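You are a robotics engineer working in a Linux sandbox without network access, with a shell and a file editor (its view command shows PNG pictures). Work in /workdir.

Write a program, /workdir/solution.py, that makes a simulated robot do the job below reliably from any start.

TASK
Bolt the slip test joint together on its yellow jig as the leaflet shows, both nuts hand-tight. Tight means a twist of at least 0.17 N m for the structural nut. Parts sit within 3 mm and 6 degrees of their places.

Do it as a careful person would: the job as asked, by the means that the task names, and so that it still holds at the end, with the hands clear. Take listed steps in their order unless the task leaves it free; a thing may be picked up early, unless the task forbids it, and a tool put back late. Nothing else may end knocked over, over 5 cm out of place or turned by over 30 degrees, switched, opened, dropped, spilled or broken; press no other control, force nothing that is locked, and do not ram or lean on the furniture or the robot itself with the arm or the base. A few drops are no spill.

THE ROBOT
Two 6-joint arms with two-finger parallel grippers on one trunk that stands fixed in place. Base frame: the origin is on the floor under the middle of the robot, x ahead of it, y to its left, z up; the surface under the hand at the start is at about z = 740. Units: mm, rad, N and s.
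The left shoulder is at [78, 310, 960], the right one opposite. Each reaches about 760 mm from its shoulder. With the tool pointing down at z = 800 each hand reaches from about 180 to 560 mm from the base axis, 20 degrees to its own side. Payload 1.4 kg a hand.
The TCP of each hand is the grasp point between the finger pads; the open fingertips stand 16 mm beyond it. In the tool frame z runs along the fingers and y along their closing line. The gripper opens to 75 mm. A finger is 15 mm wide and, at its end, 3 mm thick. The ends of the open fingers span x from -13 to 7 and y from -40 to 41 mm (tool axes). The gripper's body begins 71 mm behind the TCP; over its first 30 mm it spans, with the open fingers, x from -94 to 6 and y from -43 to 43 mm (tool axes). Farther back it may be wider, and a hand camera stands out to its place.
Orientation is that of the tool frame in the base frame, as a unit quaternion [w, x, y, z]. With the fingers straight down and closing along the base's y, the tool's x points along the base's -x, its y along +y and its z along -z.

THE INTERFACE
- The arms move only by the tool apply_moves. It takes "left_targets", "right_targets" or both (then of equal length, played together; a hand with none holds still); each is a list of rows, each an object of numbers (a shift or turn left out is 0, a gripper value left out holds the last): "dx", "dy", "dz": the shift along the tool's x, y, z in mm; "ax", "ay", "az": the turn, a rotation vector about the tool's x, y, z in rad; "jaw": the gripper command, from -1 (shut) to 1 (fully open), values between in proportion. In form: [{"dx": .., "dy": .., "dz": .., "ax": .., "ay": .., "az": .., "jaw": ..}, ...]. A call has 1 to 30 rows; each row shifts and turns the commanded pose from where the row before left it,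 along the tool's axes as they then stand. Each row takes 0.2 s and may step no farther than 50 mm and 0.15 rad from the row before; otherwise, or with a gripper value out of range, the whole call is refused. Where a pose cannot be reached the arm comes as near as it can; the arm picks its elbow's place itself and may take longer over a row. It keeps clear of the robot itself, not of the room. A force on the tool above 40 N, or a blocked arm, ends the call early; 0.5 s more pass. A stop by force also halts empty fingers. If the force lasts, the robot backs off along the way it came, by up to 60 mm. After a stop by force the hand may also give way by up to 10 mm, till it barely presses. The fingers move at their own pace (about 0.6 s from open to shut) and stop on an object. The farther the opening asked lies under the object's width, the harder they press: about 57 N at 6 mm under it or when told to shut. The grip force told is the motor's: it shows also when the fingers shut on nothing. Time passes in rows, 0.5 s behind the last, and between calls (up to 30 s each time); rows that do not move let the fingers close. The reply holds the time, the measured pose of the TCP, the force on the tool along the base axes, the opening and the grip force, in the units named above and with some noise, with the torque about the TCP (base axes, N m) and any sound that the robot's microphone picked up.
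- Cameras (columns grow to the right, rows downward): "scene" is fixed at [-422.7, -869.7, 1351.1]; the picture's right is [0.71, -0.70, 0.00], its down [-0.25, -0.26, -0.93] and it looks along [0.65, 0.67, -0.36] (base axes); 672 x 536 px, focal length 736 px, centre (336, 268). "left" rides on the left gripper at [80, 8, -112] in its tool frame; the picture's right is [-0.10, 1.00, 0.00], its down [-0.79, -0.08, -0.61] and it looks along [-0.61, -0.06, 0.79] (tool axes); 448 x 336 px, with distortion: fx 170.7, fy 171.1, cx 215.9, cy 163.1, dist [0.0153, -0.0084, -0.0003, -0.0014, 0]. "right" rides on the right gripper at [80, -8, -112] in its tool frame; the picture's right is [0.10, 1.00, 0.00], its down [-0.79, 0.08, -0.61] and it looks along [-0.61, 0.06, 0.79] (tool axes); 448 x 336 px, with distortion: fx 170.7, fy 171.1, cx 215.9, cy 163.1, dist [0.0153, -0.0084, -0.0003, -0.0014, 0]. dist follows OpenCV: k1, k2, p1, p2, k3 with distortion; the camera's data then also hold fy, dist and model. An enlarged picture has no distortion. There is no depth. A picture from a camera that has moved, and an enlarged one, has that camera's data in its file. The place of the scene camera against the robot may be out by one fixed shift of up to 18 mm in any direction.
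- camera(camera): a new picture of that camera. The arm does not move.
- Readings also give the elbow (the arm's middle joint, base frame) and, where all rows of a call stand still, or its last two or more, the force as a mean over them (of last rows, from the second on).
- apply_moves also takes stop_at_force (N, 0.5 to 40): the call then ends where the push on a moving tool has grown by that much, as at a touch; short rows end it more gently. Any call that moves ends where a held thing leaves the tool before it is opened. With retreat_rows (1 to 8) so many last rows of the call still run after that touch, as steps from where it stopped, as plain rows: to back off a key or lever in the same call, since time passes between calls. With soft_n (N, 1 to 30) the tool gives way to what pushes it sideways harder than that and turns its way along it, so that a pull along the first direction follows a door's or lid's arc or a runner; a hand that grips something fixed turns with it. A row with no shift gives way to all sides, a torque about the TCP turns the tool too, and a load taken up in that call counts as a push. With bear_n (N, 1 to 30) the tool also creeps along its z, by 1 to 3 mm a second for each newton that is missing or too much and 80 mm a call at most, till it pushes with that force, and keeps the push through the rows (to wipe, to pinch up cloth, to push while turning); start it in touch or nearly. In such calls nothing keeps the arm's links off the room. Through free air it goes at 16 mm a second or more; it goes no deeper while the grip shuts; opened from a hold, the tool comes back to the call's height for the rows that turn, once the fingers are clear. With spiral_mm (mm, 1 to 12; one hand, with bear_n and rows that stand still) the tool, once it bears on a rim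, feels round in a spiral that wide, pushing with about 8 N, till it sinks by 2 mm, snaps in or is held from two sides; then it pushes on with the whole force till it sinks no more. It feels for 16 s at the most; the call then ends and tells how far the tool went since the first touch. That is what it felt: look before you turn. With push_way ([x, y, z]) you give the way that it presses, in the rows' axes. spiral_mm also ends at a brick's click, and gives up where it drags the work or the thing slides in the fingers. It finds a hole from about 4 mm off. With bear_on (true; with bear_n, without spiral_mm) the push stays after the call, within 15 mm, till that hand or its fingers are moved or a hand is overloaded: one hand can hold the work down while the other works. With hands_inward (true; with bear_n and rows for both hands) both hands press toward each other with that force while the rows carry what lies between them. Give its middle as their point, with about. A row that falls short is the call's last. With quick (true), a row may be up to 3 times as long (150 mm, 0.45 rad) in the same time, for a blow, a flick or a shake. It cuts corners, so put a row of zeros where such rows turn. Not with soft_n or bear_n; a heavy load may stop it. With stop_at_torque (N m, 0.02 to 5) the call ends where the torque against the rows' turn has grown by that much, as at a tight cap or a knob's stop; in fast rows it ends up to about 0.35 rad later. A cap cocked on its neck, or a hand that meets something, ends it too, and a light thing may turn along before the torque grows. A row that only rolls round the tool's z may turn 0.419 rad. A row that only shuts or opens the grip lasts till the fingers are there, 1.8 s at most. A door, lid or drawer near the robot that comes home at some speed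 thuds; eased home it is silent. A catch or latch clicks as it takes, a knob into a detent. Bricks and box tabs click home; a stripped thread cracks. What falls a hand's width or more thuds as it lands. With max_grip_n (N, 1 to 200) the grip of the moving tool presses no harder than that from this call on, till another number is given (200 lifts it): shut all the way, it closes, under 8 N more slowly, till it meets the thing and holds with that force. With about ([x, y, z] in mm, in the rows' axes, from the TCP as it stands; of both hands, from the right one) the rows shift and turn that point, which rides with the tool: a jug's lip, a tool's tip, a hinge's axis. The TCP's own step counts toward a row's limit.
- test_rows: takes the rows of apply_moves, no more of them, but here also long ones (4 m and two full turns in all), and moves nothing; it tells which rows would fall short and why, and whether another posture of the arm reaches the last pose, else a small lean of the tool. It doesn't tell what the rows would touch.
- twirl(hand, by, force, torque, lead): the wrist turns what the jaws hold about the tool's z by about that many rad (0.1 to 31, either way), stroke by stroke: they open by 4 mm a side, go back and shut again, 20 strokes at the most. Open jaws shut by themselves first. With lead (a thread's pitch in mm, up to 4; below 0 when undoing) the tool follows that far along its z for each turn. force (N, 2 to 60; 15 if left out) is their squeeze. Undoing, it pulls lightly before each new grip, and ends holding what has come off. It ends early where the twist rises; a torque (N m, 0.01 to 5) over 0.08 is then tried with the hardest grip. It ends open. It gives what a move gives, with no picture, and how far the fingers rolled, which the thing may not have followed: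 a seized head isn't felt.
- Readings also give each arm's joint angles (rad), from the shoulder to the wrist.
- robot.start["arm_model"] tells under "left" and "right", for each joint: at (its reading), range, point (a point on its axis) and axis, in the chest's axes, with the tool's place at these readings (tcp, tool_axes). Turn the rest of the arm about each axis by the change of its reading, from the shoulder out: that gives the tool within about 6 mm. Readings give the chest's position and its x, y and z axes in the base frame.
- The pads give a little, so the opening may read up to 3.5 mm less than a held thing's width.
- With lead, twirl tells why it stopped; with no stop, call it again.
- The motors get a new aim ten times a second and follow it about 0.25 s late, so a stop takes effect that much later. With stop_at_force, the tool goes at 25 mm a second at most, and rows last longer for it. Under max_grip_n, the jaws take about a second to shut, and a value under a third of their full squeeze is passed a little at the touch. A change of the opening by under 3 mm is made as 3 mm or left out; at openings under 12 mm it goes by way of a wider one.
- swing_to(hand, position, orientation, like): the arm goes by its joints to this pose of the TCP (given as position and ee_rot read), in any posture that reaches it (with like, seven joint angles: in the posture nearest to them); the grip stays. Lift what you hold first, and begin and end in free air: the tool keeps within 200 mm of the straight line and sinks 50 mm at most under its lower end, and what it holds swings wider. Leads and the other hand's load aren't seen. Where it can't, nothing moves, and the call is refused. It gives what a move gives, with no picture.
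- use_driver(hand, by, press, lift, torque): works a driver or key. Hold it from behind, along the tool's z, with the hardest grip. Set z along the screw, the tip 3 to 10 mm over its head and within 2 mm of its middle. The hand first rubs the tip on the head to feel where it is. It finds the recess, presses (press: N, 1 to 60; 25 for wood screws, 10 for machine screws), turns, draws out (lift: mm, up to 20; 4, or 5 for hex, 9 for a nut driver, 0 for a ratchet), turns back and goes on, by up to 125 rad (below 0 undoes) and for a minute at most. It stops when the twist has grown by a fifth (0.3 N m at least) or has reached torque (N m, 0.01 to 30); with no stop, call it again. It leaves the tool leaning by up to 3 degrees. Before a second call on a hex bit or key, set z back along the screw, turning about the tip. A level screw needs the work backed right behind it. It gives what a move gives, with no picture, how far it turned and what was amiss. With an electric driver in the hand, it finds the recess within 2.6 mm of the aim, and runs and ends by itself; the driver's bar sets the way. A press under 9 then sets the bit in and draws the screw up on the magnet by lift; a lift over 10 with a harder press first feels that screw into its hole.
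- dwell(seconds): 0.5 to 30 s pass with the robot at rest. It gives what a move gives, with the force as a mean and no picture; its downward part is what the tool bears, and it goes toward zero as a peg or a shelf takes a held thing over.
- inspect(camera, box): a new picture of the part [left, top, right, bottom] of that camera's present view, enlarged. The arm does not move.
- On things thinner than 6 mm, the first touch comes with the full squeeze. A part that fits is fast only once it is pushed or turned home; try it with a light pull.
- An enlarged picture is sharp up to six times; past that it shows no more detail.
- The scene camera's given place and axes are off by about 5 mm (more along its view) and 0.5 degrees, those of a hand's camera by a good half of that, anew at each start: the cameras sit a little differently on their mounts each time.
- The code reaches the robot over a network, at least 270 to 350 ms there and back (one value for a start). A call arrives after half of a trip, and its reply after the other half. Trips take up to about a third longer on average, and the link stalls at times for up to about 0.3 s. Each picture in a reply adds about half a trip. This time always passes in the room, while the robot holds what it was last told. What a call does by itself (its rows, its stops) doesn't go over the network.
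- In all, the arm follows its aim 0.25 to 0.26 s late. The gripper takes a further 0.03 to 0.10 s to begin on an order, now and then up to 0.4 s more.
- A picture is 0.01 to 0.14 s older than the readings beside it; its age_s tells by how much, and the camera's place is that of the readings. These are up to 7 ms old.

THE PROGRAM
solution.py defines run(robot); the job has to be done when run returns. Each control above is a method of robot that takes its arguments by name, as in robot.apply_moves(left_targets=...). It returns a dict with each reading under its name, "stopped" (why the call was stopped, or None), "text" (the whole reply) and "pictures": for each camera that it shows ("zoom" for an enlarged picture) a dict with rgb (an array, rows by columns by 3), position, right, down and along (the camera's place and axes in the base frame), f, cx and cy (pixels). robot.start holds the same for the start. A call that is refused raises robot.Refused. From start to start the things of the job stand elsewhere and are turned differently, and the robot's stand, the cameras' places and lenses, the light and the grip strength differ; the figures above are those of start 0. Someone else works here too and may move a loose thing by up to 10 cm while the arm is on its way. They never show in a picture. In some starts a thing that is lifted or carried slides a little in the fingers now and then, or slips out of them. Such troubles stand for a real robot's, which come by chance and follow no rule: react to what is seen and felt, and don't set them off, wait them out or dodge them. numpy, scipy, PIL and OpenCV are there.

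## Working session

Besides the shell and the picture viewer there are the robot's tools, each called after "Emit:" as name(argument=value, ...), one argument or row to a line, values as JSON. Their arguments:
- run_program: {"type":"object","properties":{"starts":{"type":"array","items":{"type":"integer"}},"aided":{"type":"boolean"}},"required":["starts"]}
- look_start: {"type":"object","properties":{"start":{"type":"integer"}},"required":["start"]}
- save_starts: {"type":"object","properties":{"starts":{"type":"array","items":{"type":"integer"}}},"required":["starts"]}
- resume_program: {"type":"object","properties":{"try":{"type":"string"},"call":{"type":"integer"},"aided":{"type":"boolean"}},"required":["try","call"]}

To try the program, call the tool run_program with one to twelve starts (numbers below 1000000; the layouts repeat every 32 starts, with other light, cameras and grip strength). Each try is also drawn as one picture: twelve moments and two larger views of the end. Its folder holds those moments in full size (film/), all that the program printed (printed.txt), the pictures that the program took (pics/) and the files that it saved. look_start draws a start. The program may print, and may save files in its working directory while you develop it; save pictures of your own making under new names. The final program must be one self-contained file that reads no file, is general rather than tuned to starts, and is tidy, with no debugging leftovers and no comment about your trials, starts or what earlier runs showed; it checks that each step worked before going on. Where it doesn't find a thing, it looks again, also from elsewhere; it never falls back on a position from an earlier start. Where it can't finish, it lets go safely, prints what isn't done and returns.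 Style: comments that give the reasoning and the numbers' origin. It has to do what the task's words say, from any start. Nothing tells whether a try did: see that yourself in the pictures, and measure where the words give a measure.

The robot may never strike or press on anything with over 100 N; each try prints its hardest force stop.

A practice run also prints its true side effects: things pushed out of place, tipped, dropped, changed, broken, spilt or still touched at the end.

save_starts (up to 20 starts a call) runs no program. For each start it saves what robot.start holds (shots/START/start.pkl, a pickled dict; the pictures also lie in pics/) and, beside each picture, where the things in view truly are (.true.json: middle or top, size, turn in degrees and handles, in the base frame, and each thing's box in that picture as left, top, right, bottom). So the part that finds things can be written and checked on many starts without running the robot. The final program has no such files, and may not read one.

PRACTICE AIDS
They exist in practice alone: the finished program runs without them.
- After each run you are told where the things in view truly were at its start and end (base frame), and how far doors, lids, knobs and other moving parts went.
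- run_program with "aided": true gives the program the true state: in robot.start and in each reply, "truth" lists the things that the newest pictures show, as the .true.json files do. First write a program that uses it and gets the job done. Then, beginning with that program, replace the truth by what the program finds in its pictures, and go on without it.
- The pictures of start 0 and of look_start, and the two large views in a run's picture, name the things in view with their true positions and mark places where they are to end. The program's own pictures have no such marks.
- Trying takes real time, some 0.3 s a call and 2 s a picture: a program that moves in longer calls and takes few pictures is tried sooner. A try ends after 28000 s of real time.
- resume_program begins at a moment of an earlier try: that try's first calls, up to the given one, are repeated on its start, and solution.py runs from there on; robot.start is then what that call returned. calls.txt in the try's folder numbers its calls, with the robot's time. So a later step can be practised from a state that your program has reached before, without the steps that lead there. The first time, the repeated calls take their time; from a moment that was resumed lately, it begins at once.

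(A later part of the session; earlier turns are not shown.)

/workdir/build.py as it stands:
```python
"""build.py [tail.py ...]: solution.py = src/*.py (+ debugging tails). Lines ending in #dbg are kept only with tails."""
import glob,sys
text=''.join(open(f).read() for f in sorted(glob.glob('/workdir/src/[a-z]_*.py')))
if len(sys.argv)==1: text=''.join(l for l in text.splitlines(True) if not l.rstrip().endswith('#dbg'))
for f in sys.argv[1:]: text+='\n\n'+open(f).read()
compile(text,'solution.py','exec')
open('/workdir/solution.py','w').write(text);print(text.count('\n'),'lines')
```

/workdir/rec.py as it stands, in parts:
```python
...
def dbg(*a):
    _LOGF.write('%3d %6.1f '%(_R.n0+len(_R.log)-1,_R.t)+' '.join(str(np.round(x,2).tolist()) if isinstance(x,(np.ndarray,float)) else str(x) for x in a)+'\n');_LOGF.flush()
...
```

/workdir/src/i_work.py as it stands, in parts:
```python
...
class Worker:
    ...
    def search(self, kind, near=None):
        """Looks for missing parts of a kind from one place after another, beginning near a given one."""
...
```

Emit:
run_program(
  starts=[3,101,102,105,108,110,113,116,120,123,125,127],
  aided=true,
)

```text
start 3: the program ran to its end; ended at 79 s after 23 calls; force stops 0; side effects: none; picture: runs/013_start3/film.png
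truly, at the start (base frame, mm): cover plate middle [429.0, 182.0, 761.0], turned -84.0 degrees; cover plate middle [509.0, 191.0, 761.0], turned -84.0 degrees; pull plate middle [588.0, 200.0, 763.0], turned 96.0 degrees; pull plate middle [668.0, 209.0, 763.0], turned -84.0 degrees; structural bolt middle [655.0, -309.0, 776.0], turned 149.0 degrees; hardened washer middle [461.0, -285.0, 760.0], turned -93.0 degrees; hardened washer middle [531.0, -288.0, 760.0], turned -93.0 degrees; structural bolt middle [383.0, -313.0, 768.0], turned 56.0 degrees; hardened washer middle [458.0, -354.0, 760.0], turned -93.0 degrees; hardened washer middle [528.0, -358.0, 760.0], turned -93.0 degrees; structural nut middle [488.0, -404.0, 754.0], turned -6.0 degrees; structural nut middle [564.0, -429.0, 754.0], turned -93.0 degrees; yellow duster middle [503.0, 435.0, 756.0], its own corners [[500.0, 408.0, 740.0], [565.0, 372.0, 757.0], [562.0, 496.0, 711.0], [425.0, 455.0, 741.0]], 24% lying open; plate board middle [548.0, 196.0, 749.0], turned -84.0 degrees; bolt board middle [548.0, -359.0, 750.0], turned -93.0 degrees
truly, at the end (base frame, mm): cover plate middle [429.0, 182.0, 761.0], turned -84.0 degrees; cover plate middle [509.0, 191.0, 761.0], turned -84.0 degrees; pull plate middle [588.0, 200.0, 763.0], turned 96.0 degrees; pull plate middle [668.0, 209.0, 763.0], turned -84.0 degrees; structural bolt middle [655.0, -309.0, 776.0], turned 149.0 degrees; hardened washer middle [461.0, -285.0, 760.0], turned -93.0 degrees; hardened washer middle [531.0, -288.0, 760.0], turned -93.0 degrees; structural bolt middle [383.0, -313.0, 768.0], turned 56.0 degrees; hardened washer middle [458.0, -354.0, 760.0], turned -93.0 degrees; hardened washer middle [528.0, -358.0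, 760.0], turned -93.0 degrees; structural nut middle [488.0, -404.0, 754.0], turned -6.0 degrees; structural nut middle [564.0, -429.0, 754.0], turned -93.0 degrees; plate board middle [548.0, 196.0, 749.0], turned -84.0 degrees; slip joint jig middle [550.0, -100.0, 762.0], turned -90.0 degrees; yellow duster middle [503.0, 435.0, 756.0], its own corners [[500.0, 408.0, 740.0], [565.0, 372.0, 757.0], [562.0, 496.0, 711.0], [425.0, 455.0, 741.0]], 24% lying open; bolt board middle [548.0, -359.0, 750.0], turned -93.0 degrees

start 101: the program ran to its end; ended at 76 s after 23 calls; force stops 0; side effects: none; picture: runs/013_start101/film.png
truly, at the start (base frame, mm): cover plate middle [427.0, 280.0, 761.0], turned -92.0 degrees; cover plate middle [507.0, 277.0, 761.0], turned -92.0 degrees; pull plate middle [587.0, 274.0, 763.0], turned 88.0 degrees; pull plate middle [667.0, 272.0, 763.0], turned -92.0 degrees; structural bolt middle [784.0, -279.0, 768.0], turned 150.0 degrees; hardened washer middle [461.0, -192.0, 760.0], turned -87.0 degrees; hardened washer middle [531.0, -189.0, 760.0], turned -87.0 degrees; structural bolt middle [649.0, -61.0, 768.0], turned 162.0 degrees; hardened washer middle [464.0, -262.0, 760.0], turned -87.0 degrees; hardened washer middle [534.0, -259.0, 760.0], turned -87.0 degrees; structural nut middle [488.0, -331.0, 754.0], turned -87.0 degrees; structural nut middle [578.0, -327.0, 754.0], turned -87.0 degrees; slip joint jig middle [550.0, 0.0, 762.0], turned -90.0 degrees; plate board middle [547.0, 276.0, 749.0], turned -92.0 degrees; blue t-shirt middle [611.0, -484.0, 790.0], its own corners (two of the hem, then the upper outer ends) [[653.0, -388.0, 746.0], [635.0, -418.0, 745.0], [571.0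, -387.0, 774.0], [585.0, -389.0, 748.0]], the middle of its top edge [590.0, -540.0, 825.0], 12% lying open; laundry tub middle [605.0, -488.0, 780.0], turned -90.0 degrees
truly, at the end (base frame, mm): cover plate middle [427.0, 280.0, 761.0], turned -92.0 degrees; cover plate middle [507.0, 277.0, 761.0], turned -92.0 degrees; pull plate middle [587.0, 274.0, 763.0], turned 88.0 degrees; pull plate middle [667.0, 272.0, 763.0], turned -92.0 degrees; structural bolt middle [784.0, -279.0, 768.0], turned 150.0 degrees; hardened washer middle [461.0, -192.0, 760.0], turned -87.0 degrees; hardened washer middle [531.0, -189.0, 760.0], turned -87.0 degrees; structural bolt middle [649.0, -61.0, 768.0], turned 162.0 degrees; hardened washer middle [464.0, -262.0, 760.0], turned -87.0 degrees; hardened washer middle [534.0, -259.0, 760.0], turned -87.0 degrees; structural nut middle [488.0, -331.0, 754.0], turned -87.0 degrees; structural nut middle [578.0, -327.0, 754.0], turned -87.0 degrees; plate board middle [547.0, 276.0, 749.0], turned -92.0 degrees; slip joint jig middle [550.0, 0.0, 762.0], turned -90.0 degrees; yellow duster middle [503.0, 535.0, 756.0], its own corners [[500.0, 508.0, 740.0], [565.0, 472.0, 757.0], [562.0, 596.0, 711.0], [425.0, 555.0, 741.0]], 24% lying open; blue t-shirt middle [611.0, -484.0, 790.0], its own corners (two of the hem, then the upper outer ends) [[653.0, -388.0, 746.0], [635.0, -418.0, 745.0], [571.0, -387.0, 774.0], [585.0, -389.0, 748.0]], the middle of its top edge [590.0, -540.0, 825.0], 12% lying open

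start 102: the program ran to its end; ended at 85 s after 23 calls; force stops 0; side effects: none; picture: runs/013_start102/film.png
truly, at the start (base frame, mm): cover plate middle [429.0, 144.0, 761.0], turned -84.0 degrees; cover plate middle [509.0, 153.0, 761.0], turned -84.0 degrees; pull plate middle [588.0, 162.0, 763.0], turned 96.0 degrees; pull plate middle [668.0, 171.0, 763.0], turned -84.0 degrees; structural bolt middle [649.0, -361.0, 776.0], turned -167.0 degrees; hardened washer middle [465.0, -287.0, 760.0], turned -86.0 degrees; hardened washer middle [535.0, -282.0, 760.0], turned -86.0 degrees; structural bolt middle [411.0, -407.0, 768.0], turned -164.0 degrees; hardened washer middle [470.0, -357.0, 760.0], turned -86.0 degrees; hardened washer middle [540.0, -352.0, 760.0], turned -86.0 degrees; structural nut middle [495.0, -425.0, 754.0], turned -86.0 degrees; structural nut middle [584.0, -419.0, 754.0], turned -86.0 degrees; yellow duster middle [503.0, 435.0, 756.0], its own corners [[500.0, 408.0, 740.0], [565.0, 372.0, 757.0], [562.0, 496.0, 711.0], [425.0, 455.0, 741.0]], 24% lying open; bolt board middle [560.0, -350.0, 750.0], turned -86.0 degrees; blue t-shirt middle [611.0, -584.0, 790.0], its own corners (two of the hem, then the upper outer ends) [[653.0, -488.0, 746.0], [635.0, -518.0, 745.0], [571.0, -487.0, 774.0], [585.0, -489.0, 748.0]], the middle of its top edge [590.0, -640.0, 825.0], 12% lying open; laundry tub middle [605.0, -588.0, 780.0], turned -90.0 degrees
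truly, at the end (base frame, mm): cover plate middle [429.0, 144.0, 761.0], turned -84.0 degrees; cover plate middle [509.0, 153.0, 761.0], turned -84.0 degrees; pull plate middle [588.0, 162.0, 763.0], turned 96.0 degrees; pull plate middle [668.0, 171.0, 763.0], turned -84.0 degrees; structural bolt middle [649.0, -361.0, 776.0], turned -167.0 degrees; hardened washer middle [465.0, -287.0, 760.0], turned -86.0 degrees; hardened washer middle [535.0, -282.0, 760.0], turned -86.0 degrees; structural bolt middle [411.0, -407.0, 768.0], turned -164.0 degrees; hardened washer middle [470.0, -357.0, 760.0], turned -86.0 degrees; hardened washer middle [540.0, -352.0, 760.0], turned -86.0 degrees; structural nut middle [495.0, -425.0, 754.0], turned -86.0 degrees; structural nut middle [584.0, -419.0, 754.0], turned -86.0 degrees; plate board middle [549.0, 157.0, 749.0], turned -84.0 degrees; slip joint jig middle [550.0, -100.0, 762.0], turned -90.0 degrees; yellow duster middle [503.0, 435.0, 756.0], its own corners [[500.0, 408.0, 740.0], [565.0, 372.0, 757.0], [562.0, 496.0, 711.0], [425.0, 455.0, 741.0]], 24% lying open; bolt board middle [560.0, -350.0, 750.0], turned -86.0 degrees

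start 105: the program ran to its end; ended at 81 s after 23 calls; force stops 0; side effects: none; picture: runs/013_start105/film.png
truly, at the start (base frame, mm): cover plate middle [429.0, 233.0, 761.0], turned -85.0 degrees; cover plate middle [509.0, 240.0, 761.0], turned -85.0 degrees; pull plate middle [589.0, 246.0, 763.0], turned 95.0 degrees; pull plate middle [668.0, 253.0, 763.0], turned -85.0 degrees; structural bolt middle [386.0, -224.0, 768.0], turned 49.0 degrees; hardened washer middle [470.0, -185.0, 760.0], turned -90.0 degrees; hardened washer middle [540.0, -185.0, 760.0], turned -90.0 degrees; structural bolt middle [641.0, -179.0, 776.0], turned 69.0 degrees; hardened washer middle [470.0, -255.0, 760.0], turned -90.0 degrees; hardened washer middle [540.0, -255.0, 760.0], turned -90.0 degrees; structural nut middle [490.0, -325.0, 754.0], turned -90.0 degrees; structural nut middle [572.0, -334.0, 754.0], turned -95.0 degrees; slip joint jig middle [550.0, 0.0, 762.0], turned -90.0 degrees; plate board middle [549.0, 243.0, 749.0], turned -85.0 degrees; blue t-shirt middle [611.0, -484.0, 790.0], its own corners (two of the hem, then the upper outer ends) [[653.0, -388.0, 746.0], [635.0, -418.0, 745.0], [571.0, -387.0, 774.0], [585.0, -389.0, 748.0]], the middle of its top edge [590.0, -540.0, 825.0], 12% lying open; laundry tub middle [605.0, -488.0, 780.0], turned -90.0 degrees
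truly, at the end (base frame, mm): cover plate middle [429.0, 233.0, 761.0], turned -85.0 degrees; cover plate middle [509.0, 240.0, 761.0], turned -85.0 degrees; pull plate middle [589.0, 246.0, 763.0], turned 95.0 degrees; pull plate middle [668.0, 253.0, 763.0], turned -85.0 degrees; structural bolt middle [386.0, -224.0, 768.0], turned 49.0 degrees; hardened washer middle [470.0, -185.0, 760.0], turned -90.0 degrees; hardened washer middle [540.0, -185.0, 760.0], turned -90.0 degrees; structural bolt middle [641.0, -179.0, 776.0], turned 69.0 degrees; hardened washer middle [470.0, -255.0, 760.0], turned -90.0 degrees; hardened washer middle [540.0, -255.0, 760.0], turned -90.0 degrees; structural nut middle [490.0, -325.0, 754.0], turned -90.0 degrees; structural nut middle [572.0, -334.0, 754.0], turned -95.0 degrees; plate board middle [549.0, 243.0, 749.0], turned -85.0 degrees; yellow duster middle [503.0, 535.0, 756.0], its own corners [[500.0, 508.0, 740.0], [565.0, 472.0, 757.0], [562.0, 596.0, 711.0], [425.0, 555.0, 741.0]], 24% lying open; slip joint jig middle [550.0, 0.0, 762.0], turned -90.0 degrees; blue t-shirt middle [611.0, -484.0, 790.0], its own corners (two of the hem, then the upper outer ends) [[653.0, -388.0, 746.0], [635.0, -418.0, 745.0], [571.0, -387.0, 774.0], [585.0, -389.0, 748.0]], the middle of its top edge [590.0, -540.0, 825.0], 12% lying open

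start 108: the program ran to its end; ended at 67 s after 20 calls; force stops 0; side effects: none; picture: runs/013_start108/film.png
truly, at the start (base frame, mm): cover plate middle [440.0, 318.0, 761.0], turned -90.0 degrees; cover plate middle [520.0, 318.0, 761.0], turned -90.0 degrees; pull plate middle [600.0, 318.0, 763.0], turned 90.0 degrees; pull plate middle [680.0, 318.0, 763.0], turned -90.0 degrees; structural bolt middle [396.0, -277.0, 768.0], turned -112.0 degrees; hardened washer middle [481.0, -127.0, 760.0], turned -90.0 degrees; hardened washer middle [551.0, -127.0, 760.0], turned -90.0 degrees; structural bolt middle [416.0, -207.0, 768.0], turned 27.0 degrees; hardened washer middle [480.0, -197.0, 760.0], turned -90.0 degrees; hardened washer middle [550.0, -197.0, 760.0], turned -90.0 degrees; structural nut middle [500.0, -267.0, 754.0], turned -90.0 degrees; structural nut middle [590.0, -267.0, 754.0], turned -90.0 degrees; slip joint jig middle [550.0, 50.0, 762.0], turned -90.0 degrees; blue t-shirt middle [611.0, -434.0, 790.0], its own corners (two of the hem, then the upper outer ends) [[653.0, -338.0, 746.0], [635.0, -368.0, 745.0], [571.0, -337.0, 774.0], [585.0, -339.0, 748.0]], the middle of its top edge [590.0, -490.0, 825.0], 12% lying open; plate board middle [560.0, 318.0, 749.0], turned -90.0 degrees; laundry tub middle [605.0, -438.0, 780.0], turned -90.0 degrees
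truly, at the end (base frame, mm): cover plate middle [440.0, 318.0, 761.0], turned -90.0 degrees; cover plate middle [520.0, 318.0, 761.0], turned -90.0 degrees; pull plate middle [600.0, 318.0, 763.0], turned 90.0 degrees; pull plate middle [680.0, 318.0, 763.0], turned -90.0 degrees; structural bolt middle [396.0, -277.0, 768.0], turned -112.0 degrees; hardened washer middle [481.0, -127.0, 760.0], turned -90.0 degrees; hardened washer middle [551.0, -127.0, 760.0], turned -90.0 degrees; structural bolt middle [416.0, -207.0, 768.0], turned 27.0 degrees; hardened washer middle [480.0, -197.0, 760.0], turned -90.0 degrees; hardened washer middle [550.0, -197.0, 760.0], turned -90.0 degrees; structural nut middle [500.0, -267.0, 754.0], turned -90.0 degrees; structural nut middle [590.0, -267.0, 754.0], turned -90.0 degrees; plate board middle [560.0, 318.0, 749.0], turned -90.0 degrees; slip joint jig middle [550.0, 50.0, 762.0], turned -90.0 degrees; yellow duster middle [503.0, 585.0, 756.0], its own corners [[500.0, 558.0, 740.0], [565.0, 522.0, 757.0], [562.0, 646.0, 711.0], [425.0, 605.0, 741.0]], 24% lying open; blue t-shirt middle [611.0, -434.0, 790.0], its own corners (two of the hem, then the upper outer ends) [[653.0, -338.0, 746.0], [635.0, -368.0, 745.0], [571.0, -337.0, 774.0], [585.0, -339.0, 748.0]], the middle of its top edge [590.0, -490.0, 825.0], 12% lying open

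start 110: the program ran to its end; ended at 82 s after 23 calls; force stops 0; side effects: none; picture: runs/013_start110/film.png
truly, at the start (base frame, mm): cover plate middle [430.0, 269.0, 761.0], turned -91.0 degrees; cover plate middle [510.0, 267.0, 761.0], turned -91.0 degrees; pull plate middle [590.0, 266.0, 763.0], turned 89.0 degrees; pull plate middle [670.0, 264.0, 763.0], turned -91.0 degrees; structural bolt middle [658.0, -91.0, 768.0], turned 103.0 degrees; hardened washer middle [470.0, -185.0, 760.0], turned -90.0 degrees; hardened washer middle [540.0, -185.0, 760.0], turned -90.0 degrees; structural bolt middle [403.0, -347.0, 768.0], turned -98.0 degrees; hardened washer middle [470.0, -255.0, 760.0], turned -90.0 degrees; hardened washer middle [540.0, -255.0, 760.0], turned -90.0 degrees; structural nut middle [490.0, -325.0, 754.0], turned -90.0 degrees; structural nut middle [544.0, -313.0, 754.0], turned 1.0 degrees; yellow duster middle [503.0, 535.0, 756.0], its own corners [[500.0, 508.0, 740.0], [565.0, 472.0, 757.0], [562.0, 596.0, 711.0], [425.0, 555.0, 741.0]], 24% lying open; blue t-shirt middle [611.0, -484.0, 790.0], its own corners (two of the hem, then the upper outer ends) [[653.0, -388.0, 746.0], [635.0, -418.0, 745.0], [571.0, -387.0, 774.0], [585.0, -389.0, 748.0]], the middle of its top edge [590.0, -540.0, 825.0], 12% lying open; laundry tub middle [605.0, -488.0, 780.0], turned -90.0 degrees; bolt board middle [560.0, -255.0, 750.0], turned -90.0 degrees
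truly, at the end (base frame, mm): cover plate middle [430.0, 269.0, 761.0], turned -91.0 degrees; cover plate middle [510.0, 267.0, 761.0], turned -91.0 degrees; pull plate middle [590.0, 266.0, 763.0], turned 89.0 degrees; pull plate middle [670.0, 264.0, 763.0], turned -91.0 degrees; structural bolt middle [658.0, -91.0, 768.0], turned 103.0 degrees; hardened washer middle [470.0, -185.0, 760.0], turned -90.0 degrees; hardened washer middle [540.0, -185.0, 760.0], turned -90.0 degrees; structural bolt middle [403.0, -347.0, 768.0], turned -98.0 degrees; hardened washer middle [470.0, -255.0, 760.0], turned -90.0 degrees; hardened washer middle [540.0, -255.0, 760.0], turned -90.0 degrees; structural nut middle [490.0, -325.0, 754.0], turned -90.0 degrees; structural nut middle [544.0, -313.0, 754.0], turned 1.0 degrees; plate board middle [550.0, 267.0, 749.0], turned -91.0 degrees; yellow duster middle [503.0, 535.0, 756.0], its own corners [[500.0, 508.0, 740.0], [565.0, 472.0, 757.0], [562.0, 596.0, 711.0], [425.0, 555.0, 741.0]], 24% lying open; slip joint jig middle [550.0, 0.0, 762.0], turned -90.0 degrees; blue t-shirt middle [611.0, -484.0, 790.0], its own corners (two of the hem, then the upper outer ends) [[653.0, -388.0, 746.0], [635.0, -418.0, 745.0], [571.0, -387.0, 774.0], [585.0, -389.0, 748.0]], the middle of its top edge [590.0, -540.0, 825.0], 12% lying open

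start 113: the program ran to its end; ended at 79 s after 23 calls; force stops 0; side effects: none; picture: runs/013_start113/film.png
truly, at the start (base frame, mm): cover plate middle [434.0, 317.0, 761.0], turned -86.0 degrees; cover plate middle [514.0, 322.0, 761.0], turned -86.0 degrees; pull plate middle [593.0, 328.0, 763.0], turned 94.0 degrees; pull plate middle [673.0, 333.0, 763.0], turned -86.0 degrees; structural bolt middle [666.0, -31.0, 768.0], turned 37.0 degrees; hardened washer middle [465.0, -135.0, 760.0], turned -93.0 degrees; hardened washer middle [535.0, -139.0, 760.0], turned -93.0 degrees; structural bolt middle [704.0, -194.0, 768.0], turned -97.0 degrees; hardened washer middle [461.0, -205.0, 760.0], turned -93.0 degrees; hardened washer middle [531.0, -209.0, 760.0], turned -93.0 degrees; structural nut middle [521.0, -272.0, 754.0], turned -114.0 degrees; structural nut middle [567.0, -281.0, 754.0], turned -93.0 degrees; plate board middle [554.0, 325.0, 749.0], turned -86.0 degrees; blue t-shirt middle [611.0, -434.0, 790.0], its own corners (two of the hem, then the upper outer ends) [[653.0, -338.0, 746.0], [635.0, -368.0, 745.0], [571.0, -337.0, 774.0], [585.0, -339.0, 748.0]], the middle of its top edge [590.0, -490.0, 825.0], 12% lying open; laundry tub middle [605.0, -438.0, 780.0], turned -90.0 degrees; slip joint jig middle [550.0, 50.0, 762.0], turned -90.0 degrees
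truly, at the end (base frame, mm): cover plate middle [434.0, 317.0, 761.0], turned -86.0 degrees; cover plate middle [514.0, 322.0, 761.0], turned -86.0 degrees; pull plate middle [593.0, 328.0, 763.0], turned 94.0 degrees; pull plate middle [673.0, 333.0, 763.0], turned -86.0 degrees; structural bolt middle [666.0, -31.0, 768.0], turned 37.0 degrees; hardened washer middle [465.0, -135.0, 760.0], turned -93.0 degrees; hardened washer middle [535.0, -139.0, 760.0], turned -93.0 degrees; structural bolt middle [704.0, -194.0, 768.0], turned -97.0 degrees; hardened washer middle [461.0, -205.0, 760.0], turned -93.0 degrees; hardened washer middle [531.0, -209.0, 760.0], turned -93.0 degrees; structural nut middle [521.0, -272.0, 754.0], turned -114.0 degrees; structural nut middle [567.0, -281.0, 754.0], turned -93.0 degrees; plate board middle [554.0, 325.0, 749.0], turned -86.0 degrees; yellow duster middle [503.0, 585.0, 756.0], its own corners [[500.0, 558.0, 740.0], [565.0, 522.0, 757.0], [562.0, 646.0, 711.0], [425.0, 605.0, 741.0]], 24% lying open; slip joint jig middle [550.0, 50.0, 762.0], turned -90.0 degrees; blue t-shirt middle [611.0, -434.0, 790.0], its own corners (two of the hem, then the upper outer ends) [[653.0, -338.0, 746.0], [635.0, -368.0, 745.0], [571.0, -337.0, 774.0], [585.0, -339.0, 748.0]], the middle of its top edge [590.0, -490.0, 825.0], 12% lying open

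start 116: the program ran to its end; ended at 78 s after 23 calls; force stops 0; side effects: none; picture: runs/013_start116/film.png
truly, at the start (base frame, mm): cover plate middle [430.0, 272.0, 761.0], turned -92.0 degrees; cover plate middle [510.0, 270.0, 761.0], turned -92.0 degrees; pull plate middle [590.0, 268.0, 763.0], turned 88.0 degrees; pull plate middle [670.0, 266.0, 763.0], turned -92.0 degrees; structural bolt middle [733.0, -263.0, 768.0], turned -159.0 degrees; hardened washer middle [470.0, -185.0, 760.0], turned -90.0 degrees; hardened washer middle [540.0, -185.0, 760.0], turned -90.0 degrees; structural bolt middle [655.0, -116.0, 768.0], turned -44.0 degrees; hardened washer middle [470.0, -255.0, 760.0], turned -90.0 degrees; hardened washer middle [540.0, -255.0, 760.0], turned -90.0 degrees; structural nut middle [527.0, -324.0, 754.0], turned 88.0 degrees; structural nut middle [580.0, -325.0, 754.0], turned -90.0 degrees; yellow duster middle [503.0, 535.0, 756.0], its own corners [[500.0, 508.0, 740.0], [565.0, 472.0, 757.0], [562.0, 596.0, 711.0], [425.0, 555.0, 741.0]], 24% lying open; blue t-shirt middle [611.0, -484.0, 790.0], its own corners (two of the hem, then the upper outer ends) [[653.0, -388.0, 746.0], [635.0, -418.0, 745.0], [571.0, -387.0, 774.0], [585.0, -389.0, 748.0]], the middle of its top edge [590.0, -540.0, 825.0], 12% lying open; laundry tub middle [605.0, -488.0, 780.0], turned -90.0 degrees; bolt board middle [560.0, -255.0, 750.0], turned -90.0 degrees
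truly, at the end (base frame, mm): cover plate middle [430.0, 272.0, 761.0], turned -92.0 degrees; cover plate middle [510.0, 270.0, 761.0], turned -92.0 degrees; pull plate middle [590.0, 268.0, 763.0], turned 88.0 degrees; pull plate middle [670.0, 266.0, 763.0], turned -92.0 degrees; structural bolt middle [733.0, -263.0, 768.0], turned -159.0 degrees; hardened washer middle [470.0, -185.0, 760.0], turned -90.0 degrees; hardened washer middle [540.0, -185.0, 760.0], turned -90.0 degrees; structural bolt middle [655.0, -116.0, 768.0], turned -44.0 degrees; hardened washer middle [470.0, -255.0, 760.0], turned -90.0 degrees; hardened washer middle [540.0, -255.0, 760.0], turned -90.0 degrees; structural nut middle [527.0, -324.0, 754.0], turned 88.0 degrees; structural nut middle [580.0, -325.0, 754.0], turned -90.0 degrees; plate board middle [550.0, 269.0, 749.0], turned -92.0 degrees; slip joint jig middle [550.0, 0.0, 762.0], turned -90.0 degrees; yellow duster middle [503.0, 535.0, 756.0], its own corners [[500.0, 508.0, 740.0], [565.0, 472.0, 757.0], [562.0, 596.0, 711.0], [425.0, 555.0, 741.0]], 24% lying open; blue t-shirt middle [611.0, -484.0, 790.0], its own corners (two of the hem, then the upper outer ends) [[653.0, -388.0, 746.0], [635.0, -418.0, 745.0], [571.0, -387.0, 774.0], [585.0, -389.0, 748.0]], the middle of its top edge [590.0, -540.0, 825.0], 12% lying open

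start 120: the program ran to its end; ended at 76 s after 23 calls; force stops 0; side effects: none; picture: runs/013_start120/film.png
truly, at the start (base frame, mm): cover plate middle [433.0, 181.0, 761.0], turned -90.0 degrees; cover plate middle [513.0, 181.0, 761.0], turned -90.0 degrees; pull plate middle [593.0, 181.0, 763.0], turned 90.0 degrees; pull plate middle [673.0, 181.0, 763.0], turned -90.0 degrees; structural bolt middle [464.0, -409.0, 776.0], turned -99.0 degrees; hardened washer middle [484.0, -274.0, 760.0], turned -94.0 degrees; hardened washer middle [554.0, -279.0, 760.0], turned -94.0 degrees; structural bolt middle [731.0, -396.0, 750.0], turned 95.0 degrees; hardened washer middle [479.0, -344.0, 760.0], turned -94.0 degrees; hardened washer middle [549.0, -348.0, 760.0], turned -94.0 degrees; structural nut middle [543.0, -426.0, 754.0], turned 0.0 degrees; structural nut middle [585.0, -421.0, 754.0], turned -94.0 degrees; yellow duster middle [503.0, 435.0, 756.0], its own corners [[500.0, 408.0, 740.0], [565.0, 372.0, 757.0], [562.0, 496.0, 711.0], [425.0, 455.0, 741.0]], 24% lying open; plate board middle [553.0, 181.0, 749.0], turned -90.0 degrees; bolt board middle [569.0, -350.0, 750.0], turned -94.0 degrees; blue t-shirt middle [611.0, -584.0, 790.0], its own corners (two of the hem, then the upper outer ends) [[653.0, -488.0, 746.0], [635.0, -518.0, 745.0], [571.0, -487.0, 774.0], [585.0, -489.0, 748.0]], the middle of its top edge [590.0, -640.0, 825.0], 12% lying open
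truly, at the end (base frame, mm): cover plate middle [433.0, 181.0, 761.0], turned -90.0 degrees; cover plate middle [513.0, 181.0, 761.0], turned -90.0 degrees; pull plate middle [593.0, 181.0, 763.0], turned 90.0 degrees; pull plate middle [673.0, 181.0, 763.0], turned -90.0 degrees; structural bolt middle [464.0, -409.0, 776.0], turned -99.0 degrees; hardened washer middle [484.0, -274.0, 760.0], turned -94.0 degrees; hardened washer middle [554.0, -279.0, 760.0], turned -94.0 degrees; structural bolt middle [731.0, -396.0, 750.0], turned 95.0 degrees; hardened washer middle [479.0, -344.0, 760.0], turned -94.0 degrees; hardened washer middle [549.0, -348.0, 760.0], turned -94.0 degrees; structural nut middle [543.0, -426.0, 754.0], turned 0.0 degrees; structural nut middle [585.0, -421.0, 754.0], turned -94.0 degrees; plate board middle [553.0, 181.0, 749.0], turned -90.0 degrees; yellow duster middle [503.0, 435.0, 756.0], its own corners [[500.0, 408.0, 740.0], [565.0, 372.0, 757.0], [562.0, 496.0, 711.0], [425.0, 455.0, 741.0]], 24% lying open; slip joint jig middle [550.0, -100.0, 762.0], turned -90.0 degrees; bolt board middle [569.0, -350.0, 750.0], turned -94.0 degrees

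start 123: the program ran to its end; ended at 81 s after 23 calls; force stops 0; side effects: none; picture: runs/013_start123/film.png
truly, at the start (base frame, mm): cover plate middle [435.0, 318.0, 761.0], turned -92.0 degrees; cover plate middle [515.0, 316.0, 761.0], turned -92.0 degrees; pull plate middle [595.0, 314.0, 763.0], turned 88.0 degrees; pull plate middle [675.0, 312.0, 763.0], turned -92.0 degrees; structural bolt middle [647.0, -55.0, 768.0], turned -74.0 degrees; hardened washer middle [464.0, -141.0, 760.0], turned -88.0 degrees; hardened washer middle [534.0, -139.0, 760.0], turned -88.0 degrees; structural bolt middle [772.0, -189.0, 768.0], turned 0.0 degrees; hardened washer middle [466.0, -211.0, 760.0], turned -88.0 degrees; hardened washer middle [536.0, -209.0, 760.0], turned -88.0 degrees; structural nut middle [489.0, -280.0, 754.0], turned -88.0 degrees; structural nut middle [579.0, -277.0, 754.0], turned -88.0 degrees; yellow duster middle [503.0, 585.0, 756.0], its own corners [[500.0, 558.0, 740.0], [565.0, 522.0, 757.0], [562.0, 646.0, 711.0], [425.0, 605.0, 741.0]], 24% lying open; blue t-shirt middle [611.0, -434.0, 790.0], its own corners (two of the hem, then the upper outer ends) [[653.0, -338.0, 746.0], [635.0, -368.0, 745.0], [571.0, -337.0, 774.0], [585.0, -339.0, 748.0]], the middle of its top edge [590.0, -490.0, 825.0], 12% lying open; laundry tub middle [605.0, -438.0, 780.0], turned -90.0 degrees; plate board middle [555.0, 315.0, 749.0], turned -92.0 degrees
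truly, at the end (base frame, mm): cover plate middle [435.0, 318.0, 761.0], turned -92.0 degrees; cover plate middle [515.0, 316.0, 761.0], turned -92.0 degrees; pull plate middle [595.0, 314.0, 763.0], turned 88.0 degrees; pull plate middle [675.0, 312.0, 763.0], turned -92.0 degrees; structural bolt middle [647.0, -55.0, 768.0], turned -74.0 degrees; hardened washer middle [464.0, -141.0, 760.0], turned -88.0 degrees; hardened washer middle [534.0, -139.0, 760.0], turned -88.0 degrees; structural bolt middle [772.0, -189.0, 768.0], turned 0.0 degrees; hardened washer middle [466.0, -211.0, 760.0], turned -88.0 degrees; hardened washer middle [536.0, -209.0, 760.0], turned -88.0 degrees; structural nut middle [489.0, -280.0, 754.0], turned -88.0 degrees; structural nut middle [579.0, -277.0, 754.0], turned -88.0 degrees; plate board middle [555.0, 315.0, 749.0], turned -92.0 degrees; slip joint jig middle [550.0, 50.0, 762.0], turned -90.0 degrees; yellow duster middle [503.0, 585.0, 756.0], its own corners [[500.0, 558.0, 740.0], [565.0, 522.0, 757.0], [562.0, 646.0, 711.0], [425.0, 605.0, 741.0]], 24% lying open; blue t-shirt middle [611.0, -434.0, 790.0], its own corners (two of the hem, then the upper outer ends) [[653.0, -338.0, 746.0], [635.0, -368.0, 745.0], [571.0, -337.0, 774.0], [585.0, -339.0, 748.0]], the middle of its top edge [590.0, -490.0, 825.0], 12% lying open

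start 125: the program ran to its end; ended at 83 s after 25 calls; force stops 0; side effects: none; picture: runs/013_start125/film.png
truly, at the start (base frame, mm): cover plate middle [428.0, 280.0, 761.0], turned -86.0 degrees; cover plate middle [508.0, 285.0, 761.0], turned -86.0 degrees; pull plate middle [588.0, 289.0, 763.0], turned 94.0 degrees; pull plate middle [668.0, 294.0, 763.0], turned -86.0 degrees; structural bolt middle [657.0, 121.0, 768.0], turned 81.0 degrees; hardened washer middle [482.0, -173.0, 760.0], turned -93.0 degrees; hardened washer middle [552.0, -176.0, 760.0], turned -93.0 degrees; structural bolt middle [649.0, -332.0, 776.0], turned 19.0 degrees; hardened washer middle [479.0, -243.0, 760.0], turned -93.0 degrees; hardened washer middle [549.0, -246.0, 760.0], turned -93.0 degrees; structural nut middle [496.0, -314.0, 754.0], turned -93.0 degrees; structural nut middle [539.0, -323.0, 754.0], turned 24.0 degrees; slip joint jig middle [550.0, 0.0, 762.0], turned -90.0 degrees; plate board middle [548.0, 287.0, 749.0], turned -86.0 degrees; blue t-shirt middle [611.0, -484.0, 790.0], its own corners (two of the hem, then the upper outer ends) [[653.0, -388.0, 746.0], [635.0, -418.0, 745.0], [571.0, -387.0, 774.0], [585.0, -389.0, 748.0]], the middle of its top edge [590.0, -540.0, 825.0], 12% lying open; laundry tub middle [605.0, -488.0, 780.0], turned -90.0 degrees
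truly, at the end (base frame, mm): cover plate middle [428.0, 280.0, 761.0], turned -86.0 degrees; cover plate middle [508.0, 285.0, 761.0], turned -86.0 degrees; pull plate middle [588.0, 289.0, 763.0], turned 94.0 degrees; pull plate middle [668.0, 294.0, 763.0], turned -86.0 degrees; structural bolt middle [657.0, 121.0, 768.0], turned 81.0 degrees; hardened washer middle [482.0, -173.0, 760.0], turned -93.0 degrees; hardened washer middle [552.0, -176.0, 760.0], turned -93.0 degrees; structural bolt middle [649.0, -332.0, 776.0], turned 19.0 degrees; hardened washer middle [479.0, -243.0, 760.0], turned -93.0 degrees; hardened washer middle [549.0, -246.0, 760.0], turned -93.0 degrees; structural nut middle [496.0, -314.0, 754.0], turned -93.0 degrees; structural nut middle [539.0, -323.0, 754.0], turned 24.0 degrees; plate board middle [548.0, 287.0, 749.0], turned -86.0 degrees; slip joint jig middle [550.0, 0.0, 762.0], turned -90.0 degrees; yellow duster middle [503.0, 535.0, 756.0], its own corners [[500.0, 508.0, 740.0], [565.0, 472.0, 757.0], [562.0, 596.0, 711.0], [425.0, 555.0, 741.0]], 24% lying open; blue t-shirt middle [611.0, -484.0, 790.0], its own corners (two of the hem, then the upper outer ends) [[653.0, -388.0, 746.0], [635.0, -418.0, 745.0], [571.0, -387.0, 774.0], [585.0, -389.0, 748.0]], the middle of its top edge [590.0, -540.0, 825.0], 12% lying open

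start 127: the program ran to its end; ended at 81 s after 23 calls; force stops 0; side effects: none; picture: runs/013_start127/film.png
truly, at the start (base frame, mm): cover plate middle [425.0, 214.0, 761.0], turned -93.0 degrees; cover plate middle [505.0, 211.0, 761.0], turned -93.0 degrees; pull plate middle [585.0, 207.0, 763.0], turned 87.0 degrees; pull plate middle [665.0, 203.0, 763.0], turned -93.0 degrees; structural bolt middle [659.0, -128.0, 768.0], turned 32.0 degrees; hardened washer middle [470.0, -235.0, 760.0], turned -90.0 degrees; hardened washer middle [540.0, -235.0, 760.0], turned -90.0 degrees; structural bolt middle [458.0, -391.0, 776.0], turned 174.0 degrees; hardened washer middle [470.0, -305.0, 760.0], turned -90.0 degrees; hardened washer middle [540.0, -305.0, 760.0], turned -90.0 degrees; structural nut middle [534.0, -380.0, 754.0], turned 150.0 degrees; structural nut middle [580.0, -375.0, 754.0], turned -90.0 degrees; yellow duster middle [503.0, 485.0, 756.0], its own corners [[500.0, 458.0, 740.0], [565.0, 422.0, 757.0], [562.0, 546.0, 711.0], [425.0, 505.0, 741.0]], 24% lying open; blue t-shirt middle [611.0, -534.0, 790.0], its own corners (two of the hem, then the upper outer ends) [[653.0, -438.0, 746.0], [635.0, -468.0, 745.0], [571.0, -437.0, 774.0], [585.0, -439.0, 748.0]], the middle of its top edge [590.0, -590.0, 825.0], 12% lying open; laundry tub middle [605.0, -538.0, 780.0], turned -90.0 degrees; bolt board middle [560.0, -305.0, 750.0], turned -90.0 degrees
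truly, at the end (base frame, mm): cover plate middle [425.0, 214.0, 761.0], turned -93.0 degrees; cover plate middle [505.0, 211.0, 761.0], turned -93.0 degrees; pull plate middle [585.0, 207.0, 763.0], turned 87.0 degrees; pull plate middle [665.0, 203.0, 763.0], turned -93.0 degrees; structural bolt middle [659.0, -128.0, 768.0], turned 32.0 degrees; hardened washer middle [470.0, -235.0, 760.0], turned -90.0 degrees; hardened washer middle [540.0, -235.0, 760.0], turned -90.0 degrees; structural bolt middle [458.0, -391.0, 776.0], turned 174.0 degrees; hardened washer middle [470.0, -305.0, 760.0], turned -90.0 degrees; hardened washer middle [540.0, -305.0, 760.0], turned -90.0 degrees; structural nut middle [534.0, -380.0, 754.0], turned 150.0 degrees; structural nut middle [580.0, -375.0, 754.0], turned -90.0 degrees; plate board middle [545.0, 209.0, 749.0], turned -93.0 degrees; yellow duster middle [503.0, 485.0, 756.0], its own corners [[500.0, 458.0, 740.0], [565.0, 422.0, 757.0], [562.0, 546.0, 711.0], [425.0, 505.0, 741.0]], 24% lying open; slip joint jig middle [550.0, -50.0, 762.0], turned -90.0 degrees; bolt board middle [560.0, -305.0, 750.0], turned -90.0 degrees
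```

```bash
cd /workdir; grep -h RESULT runs/013_start*/dbg.txt | cut -c12-260; ls -d runs/013* | tr '\n' ' '; python - <<'E'
import glob,re,numpy as np
q={}
for f in glob.glob('runs/013_start*/dbg.txt'):
    for l in open(f):
        m=re.search(r'new (\D+) q (\S+)',l)
        if m: q.setdefault(m[1],[]).append(float(m[2]))
for k,v in q.items(): print(k,len(v),np.sort(v)[:6],np.median(v))
E
```

```text
RESULT t=74 leaflet 1 pull yaws [(666, -2), (586, 178)] checked 2
RESULT t=83 leaflet 1 pull yaws [(670, 6), (590, -174)] checked 2
RESULT t=79 leaflet 1 pull yaws [(588, -175), (668, 5)] checked 2
RESULT t=65 leaflet 1 pull yaws [(680, 0), (600, 180)] checked 2
RESULT t=80 | tub [([603.0, -482.0, 816.0], 6)] leaflet 1 pull yaws [(591, 179), (671, -1)] checked 2
RESULT t=77 | rack [([567.0, 326.0, 750.0], 13)] leaflet 1 pull yaws [(671, 4), (593, -176)] checked 2
RESULT t=76 leaflet 1 pull yaws [(670, -2), (590, 178)] checked 2
RESULT t=74 leaflet 1 pull yaws [(673, 0), (593, 180)] checked 2
RESULT t=80 | bolt [([771.0, -196.0, 768.0], 7), ([646.0, -61.0, 768.0], 6)] | pull plate [([597.0, 308.0, 763.0], 6), ([677.0, 306.0, 763.0], 6)] | rack [([558.0, 310.0, 749.0], 6)] leaflet 1 pull yaws [(597, 178), (677, -2)] checked 2
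RESULT t=81 leaflet 1 pull yaws [(670, 3), (590, -177)] checked 2
RESULT t=79 leaflet 1 pull yaws [(587, 177), (667, -3)] checked 2
RESULT t=77 leaflet 1 pull yaws [(667, 6), (588, -174)] checked 2
runs/013_start101 runs/013_start102 runs/013_start105 runs/013_start108 runs/013_start110 runs/013_start113 runs/013_start116 runs/013_start120 runs/013_start123 runs/013_start125 runs/013_start127 runs/013_start3 jig 12 [0.68 0.69 0.7  0.7  0.72 0.72] 0.725
tray 12 [0.68 0.69 0.7  0.7  0.7  0.73] 0.735
tub 12 [0.78 0.8  0.8  0.81 0.81 0.81] 0.815
washer 48 [0.73 0.77 0.77 0.77 0.78 0.78] 0.795
nut 24 [0.65 0.66 0.73 0.73 0.74 0.74] 0.77
bolt 24 [0.63 0.64 0.65 0.65 0.65 0.66] 0.72
leaflet 12 [0.74 0.75 0.76 0.79 0.81 0.82] 0.84
rack 12 [0.66 0.66 0.66 0.67 0.69 0.7 ] 0.7
cover plate 24 [0.72 0.75 0.76 0.76 0.81 0.81] 0.84
pull plate 24 [0.73 0.75 0.81 0.82 0.83 0.85] 0.88
```

```bash
cd /workdir; python build.py rec.py tail_drop.py
```

```text
2257 lines
```

Emit:
run_program(
  starts=[101,120,113,102],
  aided=true,
)

```text
start 101: the program ran to its end; ended at 1042 s after 536 calls; force stops 0; side effects: none; picture: runs/014_start101/film.png
truly, at the start (base frame, mm): cover plate middle [427.0, 280.0, 761.0], turned -92.0 degrees; cover plate middle [507.0, 277.0, 761.0], turned -92.0 degrees; pull plate middle [587.0, 274.0, 763.0], turned 88.0 degrees; pull plate middle [667.0, 272.0, 763.0], turned -92.0 degrees; structural bolt middle [784.0, -279.0, 768.0], turned 150.0 degrees; hardened washer middle [461.0, -192.0, 760.0], turned -87.0 degrees; hardened washer middle [531.0, -189.0, 760.0], turned -87.0 degrees; structural bolt middle [649.0, -61.0, 768.0], turned 162.0 degrees; hardened washer middle [464.0, -262.0, 760.0], turned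 -87.0 degrees; hardened washer middle [534.0, -259.0, 760.0], turned -87.0 degrees; structural nut middle [488.0, -331.0, 754.0], turned -87.0 degrees; structural nut middle [578.0, -327.0, 754.0], turned -87.0 degrees; slip joint jig middle [550.0, 0.0, 762.0], turned -90.0 degrees; plate board middle [547.0, 276.0, 749.0], turned -92.0 degrees; blue t-shirt middle [611.0, -484.0, 790.0], its own corners (two of the hem, then the upper outer ends) [[653.0, -388.0, 746.0], [635.0, -418.0, 745.0], [571.0, -387.0, 774.0], [585.0, -389.0, 748.0]], the middle of its top edge [590.0, -540.0, 825.0], 12% lying open; laundry tub middle [605.0, -488.0, 780.0], turned -90.0 degrees
truly, at the end (base frame, mm): cover plate middle [551.0, 0.0, 789.0], turned -90.0 degrees; cover plate middle [550.0, 1.0, 773.0], turned -90.0 degrees; pull plate middle [550.0, 62.0, 781.0], turned 90.0 degrees; pull plate middle [550.0, -61.0, 781.0], turned -90.0 degrees; structural bolt middle [550.0, -30.0, 784.0], turned -150.0 degrees; hardened washer middle [551.0, -30.0, 794.0], turned -172.0 degrees; structural bolt middle [550.0, 30.0, 784.0], turned 149.0 degrees; hardened washer middle [550.0, 30.0, 794.0], turned 18.0 degrees; structural nut middle [550.0, -30.0, 814.0], turned -103.0 degrees; structural nut middle [550.0, 30.0, 814.0], turned -28.0 degrees; yellow duster middle [503.0, 535.0, 756.0], its own corners [[500.0, 508.0, 740.0], [565.0, 472.0, 757.0], [562.0, 596.0, 711.0], [425.0, 555.0, 741.0]], 24% lying open; blue t-shirt middle [611.0, -484.0, 790.0], its own corners (two of the hem, then the upper outer ends) [[653.0, -388.0, 746.0], [635.0, -418.0, 745.0], [571.0, -387.0, 774.0], [585.0, -389.0, 748.0]], the middle of its top edge [590.0, -540.0, 825.0], 12% lying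 open; laundry tub middle [605.0, -488.0, 780.0], turned -90.0 degrees; plate board middle [547.0, 275.0, 749.0], turned -92.0 degrees; bolt board middle [554.0, -258.0, 750.0], turned -87.0 degrees

start 120: the program ran to its end; ended at 1151 s after 572 calls; force stops 0; side effects: none; picture: runs/014_start120/film.png
truly, at the start (base frame, mm): cover plate middle [433.0, 181.0, 761.0], turned -90.0 degrees; cover plate middle [513.0, 181.0, 761.0], turned -90.0 degrees; pull plate middle [593.0, 181.0, 763.0], turned 90.0 degrees; pull plate middle [673.0, 181.0, 763.0], turned -90.0 degrees; structural bolt middle [464.0, -409.0, 776.0], turned -99.0 degrees; hardened washer middle [484.0, -274.0, 760.0], turned -94.0 degrees; hardened washer middle [554.0, -279.0, 760.0], turned -94.0 degrees; structural bolt middle [731.0, -396.0, 750.0], turned 95.0 degrees; hardened washer middle [479.0, -344.0, 760.0], turned -94.0 degrees; hardened washer middle [549.0, -348.0, 760.0], turned -94.0 degrees; structural nut middle [543.0, -426.0, 754.0], turned 0.0 degrees; structural nut middle [585.0, -421.0, 754.0], turned -94.0 degrees; yellow duster middle [503.0, 435.0, 756.0], its own corners [[500.0, 408.0, 740.0], [565.0, 372.0, 757.0], [562.0, 496.0, 711.0], [425.0, 455.0, 741.0]], 24% lying open; plate board middle [553.0, 181.0, 749.0], turned -90.0 degrees; bolt board middle [569.0, -350.0, 750.0], turned -94.0 degrees; blue t-shirt middle [611.0, -584.0, 790.0], its own corners (two of the hem, then the upper outer ends) [[653.0, -488.0, 746.0], [635.0, -518.0, 745.0], [571.0, -487.0, 774.0], [585.0, -489.0, 748.0]], the middle of its top edge [590.0, -640.0, 825.0], 12% lying open
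truly, at the end (base frame, mm): cover plate middle [551.0, -101.0, 773.0], turned -90.0 degrees; cover plate middle [550.0, -100.0, 789.0], turned -90.0 degrees; pull plate middle [550.0, -39.0, 781.0], turned 91.0 degrees; pull plate middle [551.0, -162.0, 781.0], turned -90.0 degrees; structural bolt middle [550.0, -70.0, 784.0], turned -31.0 degrees; hardened washer middle [550.0, -130.0, 794.0], turned -85.0 degrees; structural bolt middle [550.0, -130.0, 784.0], turned 91.0 degrees; hardened washer middle [550.0, -71.0, 794.0], turned -64.0 degrees; structural nut middle [550.0, -70.0, 814.0], turned 6.0 degrees; structural nut middle [550.0, -130.0, 814.0], turned -69.0 degrees; yellow duster middle [503.0, 435.0, 756.0], its own corners [[500.0, 408.0, 740.0], [565.0, 372.0, 757.0], [562.0, 496.0, 711.0], [425.0, 455.0, 741.0]], 24% lying open; bolt board middle [569.0, -350.0, 750.0], turned -94.0 degrees; blue t-shirt middle [611.0, -584.0, 790.0], its own corners (two of the hem, then the upper outer ends) [[653.0, -488.0, 746.0], [635.0, -518.0, 745.0], [571.0, -487.0, 774.0], [585.0, -489.0, 748.0]], the middle of its top edge [590.0, -640.0, 825.0], 12% lying open; laundry tub middle [605.0, -588.0, 780.0], turned -90.0 degrees

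start 113: the program ran to its end; ended at 1484 s after 668 calls; force stops 0; side effects: none; picture: runs/014_start113/film.png
truly, at the start (base frame, mm): cover plate middle [434.0, 317.0, 761.0], turned -86.0 degrees; cover plate middle [514.0, 322.0, 761.0], turned -86.0 degrees; pull plate middle [593.0, 328.0, 763.0], turned 94.0 degrees; pull plate middle [673.0, 333.0, 763.0], turned -86.0 degrees; structural bolt middle [666.0, -31.0, 768.0], turned 37.0 degrees; hardened washer middle [465.0, -135.0, 760.0], turned -93.0 degrees; hardened washer middle [535.0, -139.0, 760.0], turned -93.0 degrees; structural bolt middle [704.0, -194.0, 768.0], turned -97.0 degrees; hardened washer middle [461.0, -205.0, 760.0], turned -93.0 degrees; hardened washer middle [531.0, -209.0, 760.0], turned -93.0 degrees; structural nut middle [521.0, -272.0, 754.0], turned -114.0 degrees; structural nut middle [567.0, -281.0, 754.0], turned -93.0 degrees; plate board middle [554.0, 325.0, 749.0], turned -86.0 degrees; blue t-shirt middle [611.0, -434.0, 790.0], its own corners (two of the hem, then the upper outer ends) [[653.0, -338.0, 746.0], [635.0, -368.0, 745.0], [571.0, -337.0, 774.0], [585.0, -339.0, 748.0]], the middle of its top edge [590.0, -490.0, 825.0], 12% lying open; laundry tub middle [605.0, -438.0, 780.0], turned -90.0 degrees; slip joint jig middle [550.0, 50.0, 762.0], turned -90.0 degrees
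truly, at the end (base frame, mm): cover plate middle [551.0, 49.0, 773.0], turned -91.0 degrees; cover plate middle [342.0, -29.0, 743.0], turned -90.0 degrees; pull plate middle [551.0, 111.0, 781.0], turned 90.0 degrees; pull plate middle [550.0, -13.0, 781.0], turned -90.0 degrees; structural bolt middle [550.0, 20.0, 784.0], turned 90.0 degrees; structural bolt middle [550.0, 79.0, 784.0], turned -90.0 degrees; hardened washer middle [461.0, -205.0, 760.0], turned -93.0 degrees; hardened washer middle [553.0, -142.0, 756.0], turned -104.0 degrees; structural nut middle [521.0, -272.0, 754.0], turned -114.0 degrees; structural nut middle [567.0, -281.0, 754.0], turned -93.0 degrees; yellow duster middle [503.0, 585.0, 756.0], its own corners [[500.0, 558.0, 740.0], [565.0, 522.0, 757.0], [562.0, 646.0, 711.0], [425.0, 605.0, 741.0]], 24% lying open; blue t-shirt middle [611.0, -434.0, 790.0], its own corners (two of the hem, then the upper outer ends) [[653.0, -338.0, 746.0], [635.0, -368.0, 745.0], [571.0, -337.0, 774.0], [585.0, -339.0, 748.0]], the middle of its top edge [590.0, -490.0, 825.0], 12% lying open; plate board middle [556.0, 315.0, 749.0], turned -87.0 degrees; laundry tub middle [605.0, -438.0, 780.0], turned -90.0 degrees; bolt board middle [551.0, -210.0, 750.0], turned -93.0 degrees
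Stopped: the cover plate doesn't go down. Not done: cover plate, washer, washer, nut, nut

start 102: the program ran to its end; ended at 2124 s after 721 calls; force stops 0; side effects: none; picture: runs/014_start102/film.png
truly, at the start (base frame, mm): cover plate middle [429.0, 144.0, 761.0], turned -84.0 degrees; cover plate middle [509.0, 153.0, 761.0], turned -84.0 degrees; pull plate middle [588.0, 162.0, 763.0], turned 96.0 degrees; pull plate middle [668.0, 171.0, 763.0], turned -84.0 degrees; structural bolt middle [649.0, -361.0, 776.0], turned -167.0 degrees; hardened washer middle [465.0, -287.0, 760.0], turned -86.0 degrees; hardened washer middle [535.0, -282.0, 760.0], turned -86.0 degrees; structural bolt middle [411.0, -407.0, 768.0], turned -164.0 degrees; hardened washer middle [470.0, -357.0, 760.0], turned -86.0 degrees; hardened washer middle [540.0, -352.0, 760.0], turned -86.0 degrees; structural nut middle [495.0, -425.0, 754.0], turned -86.0 degrees; structural nut middle [584.0, -419.0, 754.0], turned -86.0 degrees; yellow duster middle [503.0, 435.0, 756.0], its own corners [[500.0, 408.0, 740.0], [565.0, 372.0, 757.0], [562.0, 496.0, 711.0], [425.0, 455.0, 741.0]], 24% lying open; bolt board middle [560.0, -350.0, 750.0], turned -86.0 degrees; blue t-shirt middle [611.0, -584.0, 790.0], its own corners (two of the hem, then the upper outer ends) [[653.0, -488.0, 746.0], [635.0, -518.0, 745.0], [571.0, -487.0, 774.0], [585.0, -489.0, 748.0]], the middle of its top edge [590.0, -640.0, 825.0], 12% lying open; laundry tub middle [605.0, -588.0, 780.0], turned -90.0 degrees
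truly, at the end (base frame, mm): cover plate middle [550.0, -101.0, 773.0], turned -90.0 degrees; cover plate middle [502.0, 113.0, 761.0], turned -103.0 degrees; pull plate middle [550.0, -38.0, 781.0], turned 90.0 degrees; pull plate middle [550.0, -160.0, 781.0], turned -90.0 degrees; structural bolt middle [550.0, -130.0, 784.0], turned -150.0 degrees; structural bolt middle [550.0, -70.0, 784.0], turned -89.0 degrees; hardened washer middle [470.0, -357.0, 760.0], turned -86.0 degrees; structural nut middle [495.0, -425.0, 754.0], turned -86.0 degrees; structural nut middle [584.0, -419.0, 754.0], turned -86.0 degrees; yellow duster middle [503.0, 435.0, 756.0], its own corners [[500.0, 408.0, 740.0], [565.0, 372.0, 757.0], [562.0, 496.0, 711.0], [425.0, 455.0, 741.0]], 24% lying open; bolt board middle [560.0, -350.0, 750.0], turned -86.0 degrees; blue t-shirt middle [611.0, -584.0, 790.0], its own corners (two of the hem, then the upper outer ends) [[653.0, -488.0, 746.0], [635.0, -518.0, 745.0], [571.0, -487.0, 774.0], [585.0, -489.0, 748.0]], the middle of its top edge [590.0, -640.0, 825.0], 12% lying open; laundry tub middle [605.0, -588.0, 780.0], turned -90.0 degrees
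Stopped: no cover plate is to be seen. Not done: cover plate, washer, washer, nut, nut
```

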